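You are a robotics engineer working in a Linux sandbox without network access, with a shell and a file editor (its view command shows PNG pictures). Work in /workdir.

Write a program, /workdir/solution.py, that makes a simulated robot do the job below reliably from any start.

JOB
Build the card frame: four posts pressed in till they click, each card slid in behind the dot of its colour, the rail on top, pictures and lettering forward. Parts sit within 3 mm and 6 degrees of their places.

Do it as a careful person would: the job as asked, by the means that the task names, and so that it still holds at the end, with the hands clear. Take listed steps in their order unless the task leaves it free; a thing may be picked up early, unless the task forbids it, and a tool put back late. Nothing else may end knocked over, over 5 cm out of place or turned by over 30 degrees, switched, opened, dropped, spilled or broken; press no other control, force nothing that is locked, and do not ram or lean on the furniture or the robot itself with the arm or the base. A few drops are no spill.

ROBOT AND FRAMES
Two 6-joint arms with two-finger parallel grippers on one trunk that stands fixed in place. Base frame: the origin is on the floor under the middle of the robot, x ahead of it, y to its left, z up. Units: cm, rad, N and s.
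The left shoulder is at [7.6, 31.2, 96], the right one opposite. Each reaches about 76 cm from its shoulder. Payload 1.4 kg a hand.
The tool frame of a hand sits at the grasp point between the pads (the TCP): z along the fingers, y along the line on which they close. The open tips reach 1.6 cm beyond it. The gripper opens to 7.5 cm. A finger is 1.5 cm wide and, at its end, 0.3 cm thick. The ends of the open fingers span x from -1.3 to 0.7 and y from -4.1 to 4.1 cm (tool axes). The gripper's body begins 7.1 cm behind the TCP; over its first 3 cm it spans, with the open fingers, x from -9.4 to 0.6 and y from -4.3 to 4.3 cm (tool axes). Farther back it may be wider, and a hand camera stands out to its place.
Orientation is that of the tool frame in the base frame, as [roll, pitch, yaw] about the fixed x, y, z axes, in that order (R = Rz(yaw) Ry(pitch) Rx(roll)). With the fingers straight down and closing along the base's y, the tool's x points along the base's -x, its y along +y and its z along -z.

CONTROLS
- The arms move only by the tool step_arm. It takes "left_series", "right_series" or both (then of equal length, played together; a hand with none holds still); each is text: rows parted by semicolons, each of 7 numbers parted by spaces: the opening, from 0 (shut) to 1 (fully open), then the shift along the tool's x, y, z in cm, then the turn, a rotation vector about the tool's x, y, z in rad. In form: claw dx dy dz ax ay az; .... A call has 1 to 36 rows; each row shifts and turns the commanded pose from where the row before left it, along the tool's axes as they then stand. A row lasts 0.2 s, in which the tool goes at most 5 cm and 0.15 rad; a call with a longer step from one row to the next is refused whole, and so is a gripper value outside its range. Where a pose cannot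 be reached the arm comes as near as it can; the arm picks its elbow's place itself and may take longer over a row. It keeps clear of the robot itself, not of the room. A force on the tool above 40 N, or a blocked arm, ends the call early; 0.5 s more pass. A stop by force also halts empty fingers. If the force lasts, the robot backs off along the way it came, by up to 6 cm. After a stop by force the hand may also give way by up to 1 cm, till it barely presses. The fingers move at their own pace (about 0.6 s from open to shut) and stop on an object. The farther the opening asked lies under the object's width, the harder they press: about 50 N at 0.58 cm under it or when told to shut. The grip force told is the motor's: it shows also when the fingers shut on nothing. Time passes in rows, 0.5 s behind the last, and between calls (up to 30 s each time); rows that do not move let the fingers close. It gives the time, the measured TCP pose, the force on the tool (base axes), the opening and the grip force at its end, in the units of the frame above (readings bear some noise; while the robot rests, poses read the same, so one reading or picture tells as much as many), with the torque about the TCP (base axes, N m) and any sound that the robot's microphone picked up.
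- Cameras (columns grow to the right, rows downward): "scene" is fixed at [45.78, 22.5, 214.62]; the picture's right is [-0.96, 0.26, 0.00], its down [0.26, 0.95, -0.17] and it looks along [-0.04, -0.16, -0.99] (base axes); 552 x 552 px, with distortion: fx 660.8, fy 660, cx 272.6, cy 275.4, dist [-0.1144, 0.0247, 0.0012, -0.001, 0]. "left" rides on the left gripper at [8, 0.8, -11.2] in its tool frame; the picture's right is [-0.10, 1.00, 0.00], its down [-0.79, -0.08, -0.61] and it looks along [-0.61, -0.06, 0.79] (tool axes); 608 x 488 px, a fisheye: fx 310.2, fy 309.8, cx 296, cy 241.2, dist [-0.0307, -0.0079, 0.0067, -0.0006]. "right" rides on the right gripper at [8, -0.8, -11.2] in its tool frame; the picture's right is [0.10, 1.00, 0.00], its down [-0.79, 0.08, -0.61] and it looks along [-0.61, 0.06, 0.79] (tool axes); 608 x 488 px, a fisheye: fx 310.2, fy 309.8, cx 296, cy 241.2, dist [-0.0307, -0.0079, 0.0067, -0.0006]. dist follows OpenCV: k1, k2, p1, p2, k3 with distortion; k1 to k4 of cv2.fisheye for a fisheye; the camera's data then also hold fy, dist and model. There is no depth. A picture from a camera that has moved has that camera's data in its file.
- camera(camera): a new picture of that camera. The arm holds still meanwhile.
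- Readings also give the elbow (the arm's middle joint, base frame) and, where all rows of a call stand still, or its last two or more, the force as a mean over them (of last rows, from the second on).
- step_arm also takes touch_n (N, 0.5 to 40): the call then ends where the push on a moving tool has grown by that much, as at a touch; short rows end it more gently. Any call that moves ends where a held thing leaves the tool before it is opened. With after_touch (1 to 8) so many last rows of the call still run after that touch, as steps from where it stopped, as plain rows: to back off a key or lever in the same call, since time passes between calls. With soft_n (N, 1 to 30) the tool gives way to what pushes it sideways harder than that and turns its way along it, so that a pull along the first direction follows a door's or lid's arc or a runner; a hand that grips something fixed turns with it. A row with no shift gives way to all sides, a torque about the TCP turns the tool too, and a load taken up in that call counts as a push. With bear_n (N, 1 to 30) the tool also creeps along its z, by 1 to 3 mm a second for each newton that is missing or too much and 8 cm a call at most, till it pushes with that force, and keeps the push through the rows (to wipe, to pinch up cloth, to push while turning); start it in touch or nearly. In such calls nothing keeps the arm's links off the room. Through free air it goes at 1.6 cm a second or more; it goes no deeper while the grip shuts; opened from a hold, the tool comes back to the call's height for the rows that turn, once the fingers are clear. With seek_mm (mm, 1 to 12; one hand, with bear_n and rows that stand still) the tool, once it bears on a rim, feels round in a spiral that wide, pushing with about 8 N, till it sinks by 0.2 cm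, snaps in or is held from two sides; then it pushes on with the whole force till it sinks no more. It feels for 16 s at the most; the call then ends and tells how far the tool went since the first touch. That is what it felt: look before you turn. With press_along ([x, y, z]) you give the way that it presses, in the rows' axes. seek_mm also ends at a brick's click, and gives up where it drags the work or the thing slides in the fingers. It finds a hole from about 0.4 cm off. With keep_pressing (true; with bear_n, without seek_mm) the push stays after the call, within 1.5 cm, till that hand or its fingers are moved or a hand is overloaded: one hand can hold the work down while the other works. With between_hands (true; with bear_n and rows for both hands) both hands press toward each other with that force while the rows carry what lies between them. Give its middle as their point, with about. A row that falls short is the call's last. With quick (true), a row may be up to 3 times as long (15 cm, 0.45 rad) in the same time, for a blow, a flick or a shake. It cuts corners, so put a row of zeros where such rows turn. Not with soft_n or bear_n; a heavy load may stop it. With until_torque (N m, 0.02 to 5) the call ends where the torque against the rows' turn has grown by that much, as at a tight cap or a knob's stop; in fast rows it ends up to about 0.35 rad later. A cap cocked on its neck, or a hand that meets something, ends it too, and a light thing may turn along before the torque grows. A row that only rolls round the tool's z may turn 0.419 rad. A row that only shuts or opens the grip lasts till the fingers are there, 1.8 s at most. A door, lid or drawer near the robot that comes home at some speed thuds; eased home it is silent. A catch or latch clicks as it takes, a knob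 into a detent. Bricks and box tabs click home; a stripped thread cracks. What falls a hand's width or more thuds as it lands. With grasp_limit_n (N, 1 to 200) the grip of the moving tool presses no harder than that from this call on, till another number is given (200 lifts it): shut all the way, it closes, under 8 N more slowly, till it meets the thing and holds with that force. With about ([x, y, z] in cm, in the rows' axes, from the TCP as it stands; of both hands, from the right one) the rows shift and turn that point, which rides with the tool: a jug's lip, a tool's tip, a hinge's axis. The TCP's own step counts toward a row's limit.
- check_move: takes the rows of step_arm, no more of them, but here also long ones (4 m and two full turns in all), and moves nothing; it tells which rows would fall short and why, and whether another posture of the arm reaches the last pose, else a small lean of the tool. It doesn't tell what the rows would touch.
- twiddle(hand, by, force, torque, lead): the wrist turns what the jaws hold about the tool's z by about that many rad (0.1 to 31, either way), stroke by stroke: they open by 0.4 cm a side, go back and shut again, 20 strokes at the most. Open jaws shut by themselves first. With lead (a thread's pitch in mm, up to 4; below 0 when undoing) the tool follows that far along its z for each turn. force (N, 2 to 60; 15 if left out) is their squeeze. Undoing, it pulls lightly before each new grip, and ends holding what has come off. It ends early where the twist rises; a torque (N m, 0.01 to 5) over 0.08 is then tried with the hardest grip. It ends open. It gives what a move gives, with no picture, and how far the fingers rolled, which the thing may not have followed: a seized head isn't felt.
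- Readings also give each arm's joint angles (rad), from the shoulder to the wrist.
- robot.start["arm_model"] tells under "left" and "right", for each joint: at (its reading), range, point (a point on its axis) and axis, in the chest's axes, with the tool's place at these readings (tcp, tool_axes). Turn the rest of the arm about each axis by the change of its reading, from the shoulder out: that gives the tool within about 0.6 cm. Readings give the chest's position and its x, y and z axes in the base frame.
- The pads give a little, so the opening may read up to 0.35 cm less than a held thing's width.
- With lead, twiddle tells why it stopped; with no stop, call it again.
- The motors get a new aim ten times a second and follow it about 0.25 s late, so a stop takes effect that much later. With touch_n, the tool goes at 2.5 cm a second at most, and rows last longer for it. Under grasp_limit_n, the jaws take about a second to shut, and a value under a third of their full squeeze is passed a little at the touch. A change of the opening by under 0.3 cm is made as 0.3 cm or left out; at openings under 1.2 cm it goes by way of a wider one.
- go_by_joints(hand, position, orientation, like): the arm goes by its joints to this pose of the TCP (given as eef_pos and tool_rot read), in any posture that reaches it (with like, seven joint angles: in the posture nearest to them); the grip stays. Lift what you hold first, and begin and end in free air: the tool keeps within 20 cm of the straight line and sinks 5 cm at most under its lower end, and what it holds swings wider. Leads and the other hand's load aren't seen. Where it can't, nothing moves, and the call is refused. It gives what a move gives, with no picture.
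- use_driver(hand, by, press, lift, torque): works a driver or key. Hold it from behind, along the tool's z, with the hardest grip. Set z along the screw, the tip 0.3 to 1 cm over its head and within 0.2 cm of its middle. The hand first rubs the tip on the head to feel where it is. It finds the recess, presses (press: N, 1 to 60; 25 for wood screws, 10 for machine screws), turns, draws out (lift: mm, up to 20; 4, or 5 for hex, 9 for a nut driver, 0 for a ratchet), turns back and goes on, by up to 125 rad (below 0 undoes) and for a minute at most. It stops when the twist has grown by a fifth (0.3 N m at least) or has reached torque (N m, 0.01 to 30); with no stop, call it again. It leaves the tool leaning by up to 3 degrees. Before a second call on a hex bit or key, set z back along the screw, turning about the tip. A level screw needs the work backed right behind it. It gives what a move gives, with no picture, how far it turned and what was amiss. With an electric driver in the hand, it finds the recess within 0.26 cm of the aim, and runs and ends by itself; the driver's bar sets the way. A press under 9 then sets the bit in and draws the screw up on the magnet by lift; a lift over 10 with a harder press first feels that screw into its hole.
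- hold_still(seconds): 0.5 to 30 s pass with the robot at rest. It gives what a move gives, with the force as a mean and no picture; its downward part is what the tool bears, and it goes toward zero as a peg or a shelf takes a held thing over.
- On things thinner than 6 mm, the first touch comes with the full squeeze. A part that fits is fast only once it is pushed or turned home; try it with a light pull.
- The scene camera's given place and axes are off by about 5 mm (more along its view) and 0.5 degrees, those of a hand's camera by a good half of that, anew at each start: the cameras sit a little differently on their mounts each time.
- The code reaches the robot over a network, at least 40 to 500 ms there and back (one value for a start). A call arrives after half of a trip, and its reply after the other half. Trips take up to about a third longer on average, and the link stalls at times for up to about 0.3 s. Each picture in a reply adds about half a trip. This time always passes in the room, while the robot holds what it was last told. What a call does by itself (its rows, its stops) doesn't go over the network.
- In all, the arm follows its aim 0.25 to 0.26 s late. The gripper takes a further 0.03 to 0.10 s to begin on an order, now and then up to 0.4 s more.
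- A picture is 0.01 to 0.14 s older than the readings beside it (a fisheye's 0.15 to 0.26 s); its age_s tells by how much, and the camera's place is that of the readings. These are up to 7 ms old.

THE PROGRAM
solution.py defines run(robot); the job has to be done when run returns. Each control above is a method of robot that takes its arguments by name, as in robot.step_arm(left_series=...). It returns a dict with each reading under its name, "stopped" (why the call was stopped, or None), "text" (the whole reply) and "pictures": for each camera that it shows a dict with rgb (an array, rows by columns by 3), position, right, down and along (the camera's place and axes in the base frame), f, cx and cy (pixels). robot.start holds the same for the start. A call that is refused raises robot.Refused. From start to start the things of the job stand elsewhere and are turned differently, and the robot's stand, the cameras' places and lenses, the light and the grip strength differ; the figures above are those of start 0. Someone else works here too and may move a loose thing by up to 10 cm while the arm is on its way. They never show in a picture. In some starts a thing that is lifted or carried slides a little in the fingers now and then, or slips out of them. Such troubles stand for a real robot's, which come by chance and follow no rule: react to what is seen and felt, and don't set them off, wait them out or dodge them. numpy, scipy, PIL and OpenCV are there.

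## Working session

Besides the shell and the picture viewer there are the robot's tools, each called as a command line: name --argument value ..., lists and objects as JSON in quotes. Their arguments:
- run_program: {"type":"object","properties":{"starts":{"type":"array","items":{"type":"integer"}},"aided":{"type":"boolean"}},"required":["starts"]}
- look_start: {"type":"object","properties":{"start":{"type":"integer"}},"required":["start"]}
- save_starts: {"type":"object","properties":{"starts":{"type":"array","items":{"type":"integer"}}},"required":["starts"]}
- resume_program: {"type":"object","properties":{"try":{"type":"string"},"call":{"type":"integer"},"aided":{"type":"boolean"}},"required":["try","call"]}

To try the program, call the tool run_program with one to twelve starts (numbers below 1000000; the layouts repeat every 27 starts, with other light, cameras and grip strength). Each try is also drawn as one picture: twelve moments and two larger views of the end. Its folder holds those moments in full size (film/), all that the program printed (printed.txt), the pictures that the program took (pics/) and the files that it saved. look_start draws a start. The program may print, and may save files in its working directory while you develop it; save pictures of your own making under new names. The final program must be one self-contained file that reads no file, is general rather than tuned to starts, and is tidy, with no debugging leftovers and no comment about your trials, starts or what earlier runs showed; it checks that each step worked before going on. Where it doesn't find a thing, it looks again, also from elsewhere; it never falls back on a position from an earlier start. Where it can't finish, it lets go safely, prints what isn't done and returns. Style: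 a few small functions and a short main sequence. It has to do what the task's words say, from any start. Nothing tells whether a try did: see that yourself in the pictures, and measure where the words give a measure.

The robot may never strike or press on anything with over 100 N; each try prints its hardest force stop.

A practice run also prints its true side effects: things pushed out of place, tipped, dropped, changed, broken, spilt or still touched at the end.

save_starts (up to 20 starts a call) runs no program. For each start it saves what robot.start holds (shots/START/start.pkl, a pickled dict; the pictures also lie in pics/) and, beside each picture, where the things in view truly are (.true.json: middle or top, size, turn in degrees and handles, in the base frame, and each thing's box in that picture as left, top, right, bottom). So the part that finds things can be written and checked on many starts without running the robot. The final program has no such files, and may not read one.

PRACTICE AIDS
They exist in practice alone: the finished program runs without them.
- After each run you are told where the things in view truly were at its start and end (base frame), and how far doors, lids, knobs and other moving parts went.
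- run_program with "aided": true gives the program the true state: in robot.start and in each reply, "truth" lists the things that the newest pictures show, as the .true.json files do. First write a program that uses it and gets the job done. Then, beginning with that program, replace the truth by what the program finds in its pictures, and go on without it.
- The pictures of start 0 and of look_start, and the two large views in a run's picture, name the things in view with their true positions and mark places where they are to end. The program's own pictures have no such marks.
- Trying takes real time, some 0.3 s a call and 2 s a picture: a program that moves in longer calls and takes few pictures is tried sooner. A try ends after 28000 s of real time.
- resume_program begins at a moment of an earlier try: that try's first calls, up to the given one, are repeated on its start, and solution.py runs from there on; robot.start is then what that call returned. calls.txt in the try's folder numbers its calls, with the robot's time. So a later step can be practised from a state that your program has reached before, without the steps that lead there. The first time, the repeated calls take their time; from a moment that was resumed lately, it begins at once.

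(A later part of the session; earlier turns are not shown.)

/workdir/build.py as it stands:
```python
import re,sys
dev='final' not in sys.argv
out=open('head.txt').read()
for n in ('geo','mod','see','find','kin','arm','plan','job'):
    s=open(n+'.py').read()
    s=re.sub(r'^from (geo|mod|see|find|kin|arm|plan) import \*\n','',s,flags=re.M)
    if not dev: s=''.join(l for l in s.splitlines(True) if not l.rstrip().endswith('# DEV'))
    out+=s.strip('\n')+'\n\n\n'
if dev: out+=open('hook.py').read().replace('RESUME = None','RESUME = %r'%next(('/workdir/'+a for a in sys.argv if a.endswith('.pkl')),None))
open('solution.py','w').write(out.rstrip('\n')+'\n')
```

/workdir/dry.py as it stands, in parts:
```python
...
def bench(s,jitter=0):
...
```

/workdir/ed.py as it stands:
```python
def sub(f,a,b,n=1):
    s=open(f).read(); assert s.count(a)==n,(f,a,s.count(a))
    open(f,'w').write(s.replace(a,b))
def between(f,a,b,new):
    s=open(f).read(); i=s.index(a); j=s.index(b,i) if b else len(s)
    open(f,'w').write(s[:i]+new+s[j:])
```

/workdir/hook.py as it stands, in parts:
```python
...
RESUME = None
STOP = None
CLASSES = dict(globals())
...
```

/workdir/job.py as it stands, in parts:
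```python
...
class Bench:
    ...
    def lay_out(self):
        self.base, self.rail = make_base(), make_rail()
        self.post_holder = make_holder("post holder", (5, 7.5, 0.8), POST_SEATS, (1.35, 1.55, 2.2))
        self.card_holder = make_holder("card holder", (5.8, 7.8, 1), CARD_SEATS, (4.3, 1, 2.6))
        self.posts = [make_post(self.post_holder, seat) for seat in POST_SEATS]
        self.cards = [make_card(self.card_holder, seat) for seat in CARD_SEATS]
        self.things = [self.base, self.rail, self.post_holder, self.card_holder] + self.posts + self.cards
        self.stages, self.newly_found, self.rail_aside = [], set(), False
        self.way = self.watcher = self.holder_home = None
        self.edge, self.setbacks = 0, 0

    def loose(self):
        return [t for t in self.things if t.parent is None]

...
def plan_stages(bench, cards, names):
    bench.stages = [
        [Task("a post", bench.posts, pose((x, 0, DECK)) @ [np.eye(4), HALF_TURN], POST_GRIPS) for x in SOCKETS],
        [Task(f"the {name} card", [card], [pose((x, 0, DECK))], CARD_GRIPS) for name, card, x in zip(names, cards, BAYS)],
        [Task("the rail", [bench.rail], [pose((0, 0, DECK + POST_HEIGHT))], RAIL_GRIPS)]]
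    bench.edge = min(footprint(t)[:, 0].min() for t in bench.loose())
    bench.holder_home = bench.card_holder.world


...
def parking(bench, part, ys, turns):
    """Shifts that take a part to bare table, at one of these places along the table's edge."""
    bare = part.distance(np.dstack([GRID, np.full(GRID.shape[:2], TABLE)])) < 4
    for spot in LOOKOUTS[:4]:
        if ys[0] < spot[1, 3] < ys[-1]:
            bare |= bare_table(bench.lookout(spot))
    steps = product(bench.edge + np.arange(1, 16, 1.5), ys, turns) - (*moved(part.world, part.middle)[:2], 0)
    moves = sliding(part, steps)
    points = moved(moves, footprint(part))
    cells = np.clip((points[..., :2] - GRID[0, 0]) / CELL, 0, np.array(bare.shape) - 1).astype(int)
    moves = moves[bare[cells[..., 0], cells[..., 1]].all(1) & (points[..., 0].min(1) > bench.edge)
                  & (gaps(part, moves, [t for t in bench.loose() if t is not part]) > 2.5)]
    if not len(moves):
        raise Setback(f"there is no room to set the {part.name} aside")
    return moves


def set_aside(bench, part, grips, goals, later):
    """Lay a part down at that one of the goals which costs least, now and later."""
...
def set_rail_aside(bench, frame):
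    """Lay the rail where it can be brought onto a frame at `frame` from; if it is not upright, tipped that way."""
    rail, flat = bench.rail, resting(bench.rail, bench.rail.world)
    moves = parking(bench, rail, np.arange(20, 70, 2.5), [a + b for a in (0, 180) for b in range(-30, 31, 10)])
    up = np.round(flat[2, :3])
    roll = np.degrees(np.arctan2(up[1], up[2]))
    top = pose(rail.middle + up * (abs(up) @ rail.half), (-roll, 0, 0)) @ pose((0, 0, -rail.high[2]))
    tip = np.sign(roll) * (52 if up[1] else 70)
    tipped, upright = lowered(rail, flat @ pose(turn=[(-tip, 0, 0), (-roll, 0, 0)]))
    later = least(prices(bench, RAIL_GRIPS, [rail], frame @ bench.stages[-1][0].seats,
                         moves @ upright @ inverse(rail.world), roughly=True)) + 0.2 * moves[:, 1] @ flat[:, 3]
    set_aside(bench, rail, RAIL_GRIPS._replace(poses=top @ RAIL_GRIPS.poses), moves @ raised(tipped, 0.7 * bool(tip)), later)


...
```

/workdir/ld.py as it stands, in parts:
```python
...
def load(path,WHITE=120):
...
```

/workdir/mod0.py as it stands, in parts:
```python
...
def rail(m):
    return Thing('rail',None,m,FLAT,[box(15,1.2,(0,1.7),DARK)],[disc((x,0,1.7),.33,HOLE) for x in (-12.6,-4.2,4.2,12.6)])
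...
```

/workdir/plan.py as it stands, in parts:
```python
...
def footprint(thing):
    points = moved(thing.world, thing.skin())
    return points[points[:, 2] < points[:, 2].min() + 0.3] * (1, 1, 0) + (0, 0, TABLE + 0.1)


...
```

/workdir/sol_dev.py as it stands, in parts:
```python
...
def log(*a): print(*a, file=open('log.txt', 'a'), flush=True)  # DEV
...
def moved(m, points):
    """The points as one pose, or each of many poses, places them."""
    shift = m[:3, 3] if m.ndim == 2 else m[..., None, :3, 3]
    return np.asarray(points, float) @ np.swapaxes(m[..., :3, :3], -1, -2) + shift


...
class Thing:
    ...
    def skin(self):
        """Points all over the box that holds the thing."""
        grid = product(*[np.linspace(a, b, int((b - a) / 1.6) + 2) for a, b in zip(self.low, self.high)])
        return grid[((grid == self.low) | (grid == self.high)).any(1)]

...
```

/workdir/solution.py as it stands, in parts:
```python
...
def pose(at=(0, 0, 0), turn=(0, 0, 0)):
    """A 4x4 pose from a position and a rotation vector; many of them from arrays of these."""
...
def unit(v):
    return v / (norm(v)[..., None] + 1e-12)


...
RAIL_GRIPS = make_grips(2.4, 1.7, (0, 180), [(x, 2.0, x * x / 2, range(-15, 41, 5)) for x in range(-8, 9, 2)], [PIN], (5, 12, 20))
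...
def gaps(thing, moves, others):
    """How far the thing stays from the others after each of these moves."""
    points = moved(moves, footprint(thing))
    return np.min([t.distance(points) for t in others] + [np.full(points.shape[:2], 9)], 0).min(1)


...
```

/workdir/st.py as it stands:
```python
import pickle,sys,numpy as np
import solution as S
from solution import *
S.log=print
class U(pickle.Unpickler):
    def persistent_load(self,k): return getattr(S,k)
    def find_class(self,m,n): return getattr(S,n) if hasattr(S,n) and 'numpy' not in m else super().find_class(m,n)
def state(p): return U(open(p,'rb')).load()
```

```bash
cd /workdir && cut -c1-250 runs/036_start12/log.txt | grep "PEEK\|ASIDE"; grep -B12 -A3 SETBACK runs/033_start21/log.txt | cut -c1-200;  grep -B4 -A12 SETBACK runs/033_start25/log.txt | cut -c1-200; grep -B8 -A8 SETBACK runs/033_start6/log.txt | cut -c1-200
```

```text
ASIDE rail 246 [ 49.58  46.9   76.44  21.13  41.49 120.51] 31.120576718502807 22.774977987485002 left [   0.      1.5     0.85   -0.    127.28 -127.28]
PEEK 12 1.63 [  49.38   46.82   78.33 -116.61   59.72  -29.53] [ 0.01 -0.79 -0.62] [([49.6, 47.1, 77.8], 126.0, 39)]
PEEK 13 1.63 [  49.29   46.79   77.31 -116.79   59.77  -29.52] [ 0.01 -0.79 -0.62] [([49.5, 47.1, 76.8], 126.0, 39)]
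PEEK 14 2.83 [  49.49   46.89   77.5  -116.38   59.54  -29.63] [ 0.01 -0.79 -0.61] [([49.5, 47.1, 76.4], 126.0, 38)]
PEEK 15 2.83 [  46.61   44.86   78.67 -115.17   58.84  -30.65] [ 0.01 -0.81 -0.59] [([48.6, 46.5, 75.8], 126.0, 0)]
sunk [0.06 0.14 0.86 0.06 0.14 0.86] [-2.7 -0.8  6.6]
look 33 r t214 0.89 478 base 0.93 96 s0.92 post 0.89 64 s0.89 jump [ 0.05 -0.09  0.17 -0.05 -0.16 -0.21]
look 34 l t203 0.91 972 base 0.96 217 s0.91 post 0.93 56 s0.94 jump [-0.01  0.03 -0.01 -0.05 -0.03 -0.02]
seen [0.17 0.17 1.04 0.17 0.17 1.04] [ -0.     0.2    7.81 -94.39  94.28  48.97]
hover [-0.  0.] [-0.03 -0.    1.4  -0.03 -0.    1.4 ]
sunk [0.   0.01 0.61 0.   0.01 0.61] [-1.   0.1  0.9]
look 35 r t221 0.89 507 base 0.93 109 s0.92 post 0.90 65 s0.90 jump [ 0.   -0.02 -0.01  0.04  0.05  0.01]
look 36 l t203 0.92 972 base 0.96 216 s0.91 post 0.93 63 s0.93 jump [ 0.01 -0.01  0.01  0.02  0.03  0.02]
seen [ 0.02 -0.    0.6   0.02 -0.    0.6 ] [ -0.01   0.2    7.81 -94.4   94.18  49.01]
press 12 [-0.41 -0.09 -0.18 -0.01  0.88  0.14] [3.  0.3 7.7]
TEXT ["right hand out of reach, approached as far as the arm can: row 4 (row 4: the arm would meet the robot's body; short by 0.3 cm and 0.017 rad)"]
TEXT ["right hand out of reach, approached as far as the arm can: row 1 (row 1: the arm would meet the robot's body; short by 1.7 cm and 0.07 rad)"]
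SETBACK the right arm was stopped (out of reach)
KEEP state_229.pkl
TRUTH [('base', 40.9, -13.8, 76.1, -95.0, 0), ('card', 45.2, -41.0, 81.1, -103.0, 0), ('card', 39.9, -37.3, 81.1, -103.0, 0), ('card', 33.5, -38.3, 81.1, -103.0, 0), ('rail', 29.7, -12.8, 75.8, -95.0,
look 37 None t0 0.90 1471
TASK a post 4.2 left 5.157169968570517 [   0.2    -0.      8.   -175.73    0.     38.96] t 22.5
look 6 l t31 0.80 841 post 0.77 67 s0.77 (rail 0.39 188) jump [ 0.04  0.01  0.29 -0.3   0.54  0.66]
miss [-0.08  0.26  0.59 -0.13  0.79  0.28]
look 7 l t34 0.73 753 post 0.17 48 s0.19 (rail 0.26 122) jump [ 0.09  0.05 -0.08 -0.14 -0.19 -0.01]
SETBACK the post is not where it was
KEEP state_34.pkl
TRUTH [('base', 52.3, -1.4, 76.1, 104.0, 0), ('card', 51.7, -31.5, 81.1, -79.0, 0), ('card', 45.3, -30.3, 81.1, -79.0, 0), ('card', 39.9, -33.8, 81.1, -79.0, 0), ('rail', 39.5, -1.8, 75.8, -99.0, 0), 
look 8 None t0 0.88 1420
look 9 l t43 0.84 1473 jump [ 0.05  0.1   0.01  0.02 -0.02  0.11]
look 10 None t0 0.84 1473
look 11 r t48 0.87 1247 jump [-0.   -0.06 -0.04  0.11 -0.16  0.03]
find post [0.68 0.92 0.7  0.69 0.65 0.59 0.62 0.61 0.66 0.66 0.23 0.24 0.23 0.22 0.41 0.38 0.28 0.21 0.17 0.17 0.66 0.52 0.65 0.66 0.55 0.57]
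look 12 None t0 0.88 1276
KEEP state_48.pkl
KEEP state_48.pkl
TASK a post 4.2 left 5.505403089922877 [   0.2    -0.      8.   -175.73    0.     38.96] t 46.1
look 13 l t58 0.78 867 post 0.83 49 s0.83 (rail 0.31 166) jump [-0.01  0.01 -0.   -0.19 -0.11  0.07]
miss [ 0.08 -0.12  0.35 -0.11 -0.36  0.03]
width 1.63
lag [-1.16 -1.71  0.27  3.23 -3.3   0.43] [ 4.9 -1.6 -1.3] [ 3.22 -0.2   1.6  -1.2  -6.86  2.63]
lag [-0.93 -1.59  0.43  2.34 -3.27 -0.17] [ 5.9 -3.1 -1.9] [-0.28 -0.03  1.63 -1.28 -6.36  0.24]
lag [-0.62 -1.35 -0.04  2.4  -3.48 -0.59] [ 2.6 -0.4 -2.1] [-0.27 -0.01  1.59 -1.29 -6.36  0.13]
lag [-0.37 -1.06 -0.38  2.15 -3.37 -0.77] [ 1.8 -0.4 -1.1] [-0.32 -0.01  1.59 -1.27 -6.07 -0.16]
dragged [ 39.64  -3.13  75.     0.    -0.   -92.52]
look 20 l t138 0.63 1145 base 0.24 268 s0.36 (base 0.37 364) jump [-0.04  0.27 -0.27  0.12 -0.28  0.28]
SETBACK the base is not where it was
KEEP state_138.pkl
TRUTH [('base', 40.9, -1.9, 76.1, -93.0, 0), ('card', 53.8, -32.7, 81.1, -97.0, 0), ('card', 48.2, -29.6, 81.1, -97.0, 0), ('card', 41.9, -31.3, 81.1, -97.0, 0), ('rail', 51.2, 43.0, 75.8, 101.0, 0), 
find base [0.68 0.96 0.58 0.96 0.32 0.36 0.34 0.44 0.56 0.52]
look 21 None t0 0.88 1438
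KEEP state_145.pkl
shift base 32.28042063477853 32.28042063477853 [0. 0. 0.] 32.28042063477853 [0. 0. 0.]
KEEP state_145.pkl
TASK a post -12.6 left 0.625 [  0.     0.2    8.   116.4  116.4  -20.53] t 145.2
```

```bash
cd /workdir && cat > e4.py <<'E'
from ed import *
sub('job.py','''    set_aside(bench, rail, RAIL_GRIPS._replace(''','''    for back in (10, 16, 22) if tip else ():      # the hand that tips it needs room to draw back
        behind = moves @ pose(back * unit((tipped @ top)[:3, 2] * (1, 1, 0)))
        later += 4 * np.maximum(3 - gaps(rail, behind, [t for t in bench.things if t is not rail]), 0)
    set_aside(bench, rail, RAIL_GRIPS._replace(''')
E
python3 e4.py; sed -i '/peek(arm)  # DEV/d' job.py; python3 build.py runs/033_start12/state_212.pkl; sed -i 's/^STOP = None/STOP = "rolled"/' solution.py
```

```text
(no output)
```

resume_program --try "033_start12" --call 118 --aided true

```text
start 12: the program ran to its end; ended at 259 s after 31 calls; force stops 0; side effects: none; picture: runs/037_start12/film.png
truly, at the start (base frame, cm): frame base middle [50.8, 0.5, 76.1], turned 96.0 degrees; prize card middle [53.5, -25.6, 81.1], turned -86.0 degrees; prize card middle [47.3, -23.5, 81.1], turned -86.0 degrees; prize card middle [41.5, -26.3, 81.1], turned -86.0 degrees; frame rail middle [39.1, -1.1, 75.8], turned -82.0 degrees; grooved post middle [40.5, 33.4, 82.4], turned -101.0 degrees; grooved post middle [50.3, 31.5, 82.4], turned -101.0 degrees; grooved post middle [39.4, 27.9, 82.4], turned -101.0 degrees; grooved post middle [49.2, 26.0, 82.4], turned -101.0 degrees; post holder middle [44.9, 29.7, 76.1], turned -101.0 degrees; card holder middle [47.4, -24.7, 76.3], turned -86.0 degrees; colored pencil middle [69.0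, 11.4, 83.3], turned 0.0 degrees; cased trading card middle [66.0, 22.5, 75.3], turned -90.0 degrees; colored pencil middle [71.5, 7.1, 83.3], turned 0.0 degrees
truly, at the end (base frame, cm): frame base middle [50.8, 0.5, 76.1], turned 96.0 degrees; prize card middle [53.5, -25.6, 81.1], turned -86.0 degrees; prize card middle [47.3, -23.5, 81.1], turned -86.0 degrees; prize card middle [41.5, -26.3, 81.1], turned -86.0 degrees; frame rail middle [50.4, 63.5, 76.6], turned 156.0 degrees; grooved post middle [40.5, 33.4, 82.4], turned -101.0 degrees; grooved post middle [50.3, 31.5, 82.4], turned -101.0 degrees; grooved post middle [39.4, 27.9, 82.4], turned -101.0 degrees; grooved post middle [50.4, 4.7, 82.5], turned -84.0 degrees; transfer coaster middle [66.6, 58.0, 76.0], turned -4.0 degrees; transfer coaster middle [66.5, 58.0, 75.3], turned 3.0 degrees; paint mixer run button middle [70.2, 69.5, 79.3], slid to -0.0 (shut 0.0, open 0.3); sponge middle [66.5, 43.0, 76.5]; mixer cup middle [74.3, 69.5, 79.8], turned to 0.0 degrees (shut 0.0, open 360.0); paint mixer middle [76.5, 69.5, 77.6], turned -90.0 degrees; post holder middle [44.9, 29.7, 76.1], turned -101.0 degrees
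truly, parts that move: paint mixer run button slides from 0 (shut) to 3 (open) mm: -0 at the start, -0 to -0 on the way, -0 at the end; mixer cup turns from 0 (shut) to 360 (open) degrees: 0 at the start, 0 to 0 on the way, 0 at the end; paint mixer battery cover turns from 0 (shut) to 110 (open) degrees: -0 at the start, -0 to -0 on the way, -0 at the end
Setback: the rail had to be rolled over
```

```bash
cd /workdir && cut -c1-250 runs/037_start12/log.txt | grep "PEEK\|ASIDE"; python3 build.py; grep -n "^RESUME\|^STOP" solution.py
```

```text
ASIDE rail 252 [ 49.99  64.16  76.44  10.82  51.13 148.49] 30.94427536361517 29.131453732412584 left [ 0.    1.5   0.85 89.94 -3.93 -3.93]
1601:RESUME = None
1602:STOP = None
```

```bash
cd /workdir && cat > t48.py <<'E'
import glob,re,sys
from st import *
for d in sorted(glob.glob('runs/03[03]_start*')):
    f=sorted(glob.glob(d+'/state_*.pkl'),key=lambda s:int(s.split('_')[-1][:-4]))
    try: b=state(f[0])
    except Exception as e: print(d,e); continue
    if not b.stages: continue
    far=max(footprint(t)[:,0].max() for t in b.loose())
    out=[]
    for l in open(d+'/log.txt'):
        if l.startswith('ASIDE rail'):
            v=[float(x) for x in l[l.index('[')+1:l.index(']')].split()]
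            p=moved(pose(v[:3],v[3:]),b.rail.skin()); out.append('%.1f..%.1f'%(p[:,0].min(),p[:,0].max()))
    print(d,'edge %.1f far %.1f'%(b.edge,far),out)
E
python3 t48.py; python3 - <<'E'
import json,glob
for s in range(27):
    t=json.load(open(glob.glob('/workdir/shots/%d/pics/*scene*.true.json'%s)[0]))
    t=t if isinstance(t,list) else t.get('things',t)
    job=[x for x in t if x['name'] in('frame base','card holder','post holder','frame rail','prize card','grooved post')]
    oth=[x for x in t if x not in job and x.get('centre') and 70<x['centre'][2]<90 and x['centre'][0]>25]
    o=min(oth,key=lambda x:x['centre'][0]-max(x.get('size',[0])[:2])/2) if oth else None
    print(s,max(x['centre'][0] for x in job),o and (o['name'],o['centre'],o.get('size')),end=' | ')
E
```

```text
runs/030_start12 edge 35.8 far 56.2 []
runs/030_start13 edge 31.8 far 53.6 []
runs/030_start15 edge 36.1 far 58.0 []
runs/030_start17 edge 29.8 far 52.3 []
runs/030_start19 edge 41.0 far 57.7 []
runs/030_start20 edge 30.5 far 54.2 []
runs/030_start21 edge 26.8 far 48.1 []
runs/030_start22 edge 30.2 far 52.6 []
runs/030_start24 edge 27.4 far 50.3 []
runs/030_start25 edge 34.5 far 58.0 []
runs/033_start0 edge 37.8 far 58.6 ['43.8..57.8']
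runs/033_start1 edge 30.8 far 54.3 ['31.3..47.4']
runs/033_start12 edge 35.8 far 56.2 ['40.7..57.0', '39.8..60.2', '36.6..60.5', '39.9..60.1', '40.0..60.1']
runs/033_start2 edge 30.4 far 50.3 ['34.7..55.1']
runs/033_start20 edge 30.6 far 54.1 []
runs/033_start21 edge 26.8 far 48.0 []
runs/033_start25 edge 34.6 far 57.9 ['42.7..55.6']
runs/033_start4 edge 30.2 far 52.3 []
runs/033_start5 edge 34.5 far 56.9 ['36.6..43.5']
runs/033_start6 edge 36.4 far 56.9 ['46.9..54.9']
runs/033_start8 edge 32.1 far 53.8 ['33.7..38.4']
runs/033_start9 edge 41.0 far 62.7 ['42.1..60.0']
0 53.0 ('plastic drawer tag', [62.0, -28.0, 75.3], [5.6, 2.6, 0.6]) | 1 52.1 ('plastic drawer tag', [57.0, -26.0, 75.3], [5.6, 2.6, 0.6]) | 2 47.7 ('plastic drawer tag', [57.0, -18.0, 75.3], [5.6, 2.6, 0.6]) | 3 56.9 ('plastic drawer tag', [62.0, -26.0, 75.3], [5.6, 2.6, 0.6]) | 4 49.1 ('plastic drawer tag', [57.0, -36.0, 75.3], [5.6, 2.6, 0.6]) | 5 53.1 ('plastic drawer tag', [62.0, -28.0, 75.3], [5.6, 2.6, 0.6]) | 6 53.8 ('plastic drawer tag', [62.0, -28.0, 75.3], [5.6, 2.6, 0.6]) | 7 46.5 ('plastic drawer tag', [52.0, -38.0, 75.3], [5.6, 2.6, 0.6]) | 8 50.4 ('cased trading card', [61.0, 22.5, 75.3], [7.4, 10.2, 0.7]) | 9 60.1 ('block battery', [68.5, -18.5, 75.8], [4.8, 2.6, 1.7]) | 10 47.6 ('plastic drawer tag', [57.0, -26.0, 75.3], [5.6, 2.6, 0.6]) | 11 49.5 ('plastic drawer tag', [57.0, -46.0, 75.3], [5.6, 2.6, 0.6]) | 12 53.5 ('cased trading card', [66.0, 22.5, 75.3], [7.4, 10.2, 0.7]) | 13 49.5 ('plastic drawer tag', [57.0, -33.0, 75.3], [5.6, 2.6, 0.6]) | 14 53.3 ('plastic drawer tag', [62.0, -31.0, 75.3], [5.6, 2.6, 0.6]) | 15 52.9 ('plastic drawer tag', [62.0, -28.0, 75.3], [5.6, 2.6, 0.6]) | 16 55.8 ('plastic drawer tag', [62.0, -23.0, 75.3], [5.6, 2.6, 0.6]) | 17 49.3 ('plastic drawer tag', [57.0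, -33.0, 75.3], [5.6, 2.6, 0.6]) | 18 50.8 ('plastic drawer tag', [57.0, -23.0, 75.3], [5.6, 2.6, 0.6]) | 19 54.8 ('plastic drawer tag', [62.0, -28.0, 75.3], [5.6, 2.6, 0.6]) | 20 48.4 ('plastic drawer tag', [57.0, -33.0, 75.3], [5.6, 2.6, 0.6]) | 21 45.2 ('plastic drawer tag', [52.0, -38.0, 75.3], [5.6, 2.6, 0.6]) | 22 49.7 ('plastic drawer tag', [57.0, -28.0, 75.3], [5.6, 2.6, 0.6]) | 23 58.9 ('plastic drawer tag', [67.0, -23.0, 75.3], [5.6, 2.6, 0.6]) | 24 45.9 ('plastic drawer tag', [52.0, -38.0, 75.3], [5.6, 2.6, 0.6]) | 25 52.6 ('plastic drawer tag', [62.0, -28.0, 75.3], [5.6, 2.6, 0.6]) | 26 54.9 ('plastic drawer tag', [62.0, -33.0, 75.3], [5.6, 2.6, 0.6]) | 
```

```bash
cd /workdir && cat > e5.py <<'E'
from ed import *
sub('job.py','self.edge, self.setbacks = 0, 0','self.edge = self.back = self.setbacks = 0')
sub('job.py','''    bench.edge = min(footprint(t)[:, 0].min() for t in bench.loose())
''','''    xs = np.concatenate([footprint(t)[:, 0] for t in bench.loose()])
    bench.edge, bench.back = xs.min(), xs.max() + 1.5      # the strip of the table that is set apart for the job
''')
sub('job.py','''    moves = moves[bare[cells[..., 0], cells[..., 1]].all(1) & (points[..., 0].min(1) > bench.edge)
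                  & (gaps(part, moves, [t for t in bench.loose() if t is not part]) > 2.5)]
''','''    free = bare[cells[..., 0], cells[..., 1]] & (bench.edge < points[..., 0]) & (points[..., 0] < bench.back)
    moves = moves[free.all(1) & (gaps(part, moves, [t for t in bench.loose() if t is not part]) > 2.5)]
''')
sub('job.py','[a + b for a in (0, 180) for b in range(-30, 31, 10)]','range(0, 360, 10)')
E
python3 e5.py; python3 build.py; cat dr.sh; time B=-0.6 sh dr.sh 210 | cut -c1-260
```

```text
(python3 dry.py $1 0 1 2 3 4 5 6 7 8 9 10 11 12 13 > v/d1.txt 2>&1 & python3 dry.py $1 14 15 16 17 18 19 20 21 22 23 24 25 26 > v/d2.txt 2>&1; wait; cat v/d1.txt v/d2.txt)
Traceback (most recent call last):
  File "/workdir/dry.py", line 47, in <module>
    n=len(b.open_stages()); fit_next(b,b.open_stages()[0])
                            ~~~~~~~~^^^^^^^^^^^^^^^^^^^^^^
  File "/workdir/job.py", line 596, in fit_next
    elif not way.arm.clicked:
             ^^^^^^^^^^^^^^^
AttributeError: 'types.SimpleNamespace' object has no attribute 'clicked'
Traceback (most recent call last):
  File "/workdir/dry.py", line 47, in <module>
    n=len(b.open_stages()); fit_next(b,b.open_stages()[0])
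                            ~~~~~~~~^^^^^^^^^^^^^^^^^^^^^^
  File "/workdir/job.py", line 596, in fit_next
    elif not way.arm.clicked:
             ^^^^^^^^^^^^^^^
AttributeError: 'types.SimpleNamespace' object has no attribute 'clicked'
real	0m1.083s
user	0m1.980s
sys	0m0.121s
```

```bash
cd /workdir && grep -n "SimpleNamespace" dry.py | head -3; sed -i '0,/SimpleNamespace(side/s//SimpleNamespace(clicked=True,side/' dry.py; grep -c clicked dry.py; time B=-0.6 sh dr.sh 210 | cut -c1-260
```

```text
17:    b.arms=[types.SimpleNamespace(shoulder=np.array((6,y,96.)),side=n,load=None,time=0) for y,n in((30,'L'),(-30,'R'))]
0
Traceback (most recent call last):
  File "/workdir/dry.py", line 47, in <module>
    n=len(b.open_stages()); fit_next(b,b.open_stages()[0])
                            ~~~~~~~~^^^^^^^^^^^^^^^^^^^^^^
  File "/workdir/job.py", line 596, in fit_next
    elif not way.arm.clicked:
             ^^^^^^^^^^^^^^^
AttributeError: 'types.SimpleNamespace' object has no attribute 'clicked'
Traceback (most recent call last):
  File "/workdir/dry.py", line 47, in <module>
    n=len(b.open_stages()); fit_next(b,b.open_stages()[0])
                            ~~~~~~~~^^^^^^^^^^^^^^^^^^^^^^
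  File "/workdir/job.py", line 596, in fit_next
    elif not way.arm.clicked:
             ^^^^^^^^^^^^^^^
AttributeError: 'types.SimpleNamespace' object has no attribute 'clicked'
real	0m1.062s
user	0m1.920s
sys	0m0.101s
```

```bash
cd /workdir && sed -i 's/SimpleNamespace(shoulder/SimpleNamespace(clicked=True,shoulder/' dry.py; time B=-0.6 sh dr.sh 210 | cut -c1-220
```

```text
0 L7 park(49 45 -77:0) B(39 -1 -8:7) L0 L1 L12 | R1/20 R1/20 R20/30 | L0/20 | 10s
1 L0 L0 L0 L5 | park(37 52 72:0) B(33 1 0:0) R0/15 R0/20 R6/25 | L0/15 | 8s
2 L0 L0 L2 L12 | park(40 52 -62:0) B(33 4 0:0) R0/20 R1/20 R17/30 | L0/15 | 9s
3 L0 L0 L3 L12 | park(46 55 54:0) B(38 7 8:0) C(48 -18 -18:0) R16/30 L1/20 R2/20 R16/30 | L0/15 | 9s
4 L2 L0 B(40 -4 -8:0) L4 L16 | R0/20 R1/20 R6/25 | R9/20 | 4s
5 L8 park(45 42 58:0) B(37 0 8:8) L0 L0 L7 | R1/15 R1/20 R9/25 | L0/15 | 9s
6 L8 park(50 42 -69:0) B(39 0 0:8) L0 L1 L11 | R0/20 R1/20 R20/30 | L0/15 | 11s
7 R1 L0 R13 R20 | R13/-5 R13/-5 R14/-5 | R0/15 | 4s
8 L0 park(41 47 54:0) B(33 2 0:0) L0 L0 L0 | R0/15 R0/20 R6/25 | L0/15 | 9s
9 L14 park(52 42 -62:3) B(42 -4 -8:14) L0 L7 L20 | C(50 -28 -24:1) R2/20 R3/20 R81/30 | L5/25 | 12s
10 L0 L0 L1 L7 | park(43 55 56:0) B(34 2 0:0) R0/15 R0/20 R15/25 | L0/15 | 9s
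11 R3 R7 B(47 -16 0:0) L8 R17 | R7/25 R20/30 R23/-15 | R52/15 | 6s
12 L3 park(47 50 -62:0) B(38 -2 -8:4) L0 L2 L13 | C(44 -25 12:1) R1/20 R1/20 R6/25 | L0/20 | 10s
13 L8 B(41 -6 -8:1) L0 L8 L20 | R1/15 R1/20 R8/25 | R0/15 | 6s
14 L5 park(48 47 -57:0) B(42 -3 8:6) L0 L5 L18 | R1/20 R2/20 R70/30 | L3/20 | 13s
15 L12 park(49 42 -62:0) B(39 -6 -8:8) L0 L6 L27 | B(39 -8 0:0) C(43 -31 -24:1) R1/20 R2/15 R4/20 | L4/25 | 12s
16 L3 park(45 52 -62:0) B(38 -3 -8:3) L0 L3 L14 | C(45 -25 18:0) R2/20 R2/20 R5/25 | L0/20 | 10s
17 R7 park(41 40 -58:0) B(37 -2 -24:0) L0 L0 L3 | R0/15 R1/15 R7/25 | L0/20 | 10s
18 L0 L0 L3 L13 | park(41 47 62:0) B(35 -2 0:0) R0/15 R0/20 R4/25 | L0/15 | 8s
19 L8 park(49 47 -66:0) B(42 -7 0:8) L0 L13 L27 | C(47 -31 -12:2) R2/20 R2/20 R7/25 | L7/25 | 11s
20 L8 L4 B(42 -8 24:2) L13 R25 | R3/20 R4/20 R14/25 | R4/10 | 4s
21 R0 L0 R12 R20 | R1/20 R2/15 R2/20 | R0/15 | 4s
22 L4 L0 park(41 45 64:0) B(32 1 0:0) L0 L0 | R1/15 R1/15 R8/25 | L0/15 | 9s
23 L14 park(51 47 53:0) B(43 -1 8:14) L0 L4 L17 | C(49 -26 -24:0) R6/25 L67/30 R2/20 R5/25 | L4/20 | 11s
24 R2 L2 L8 R15 | R2/15 R4/15 R5/20 | R0/15 | 5s
25 L8 park(47 45 110:0) B(38 -1 -15:8) L0 L1 L12 | R1/20 R1/20 R17/30 | L0/15 | 11s
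26 L16 park(43 37 66:1) B(38 -14 -15:5) L0 R19 B(38 -9 0:0) R30 | B(38 -14 0:0) C(45 -38 -24:2) R1/20 R1/15 R3/20 | L10/30 | 12s
real	1m59.677s
user	3m54.074s
sys	0m1.768s
```

```bash
cd /workdir && python3 build.py && grep -n "^RESUME\|^STOP" solution.py && python3 -c "import solution"
```

```text
1602:RESUME = None
1603:STOP = None
```

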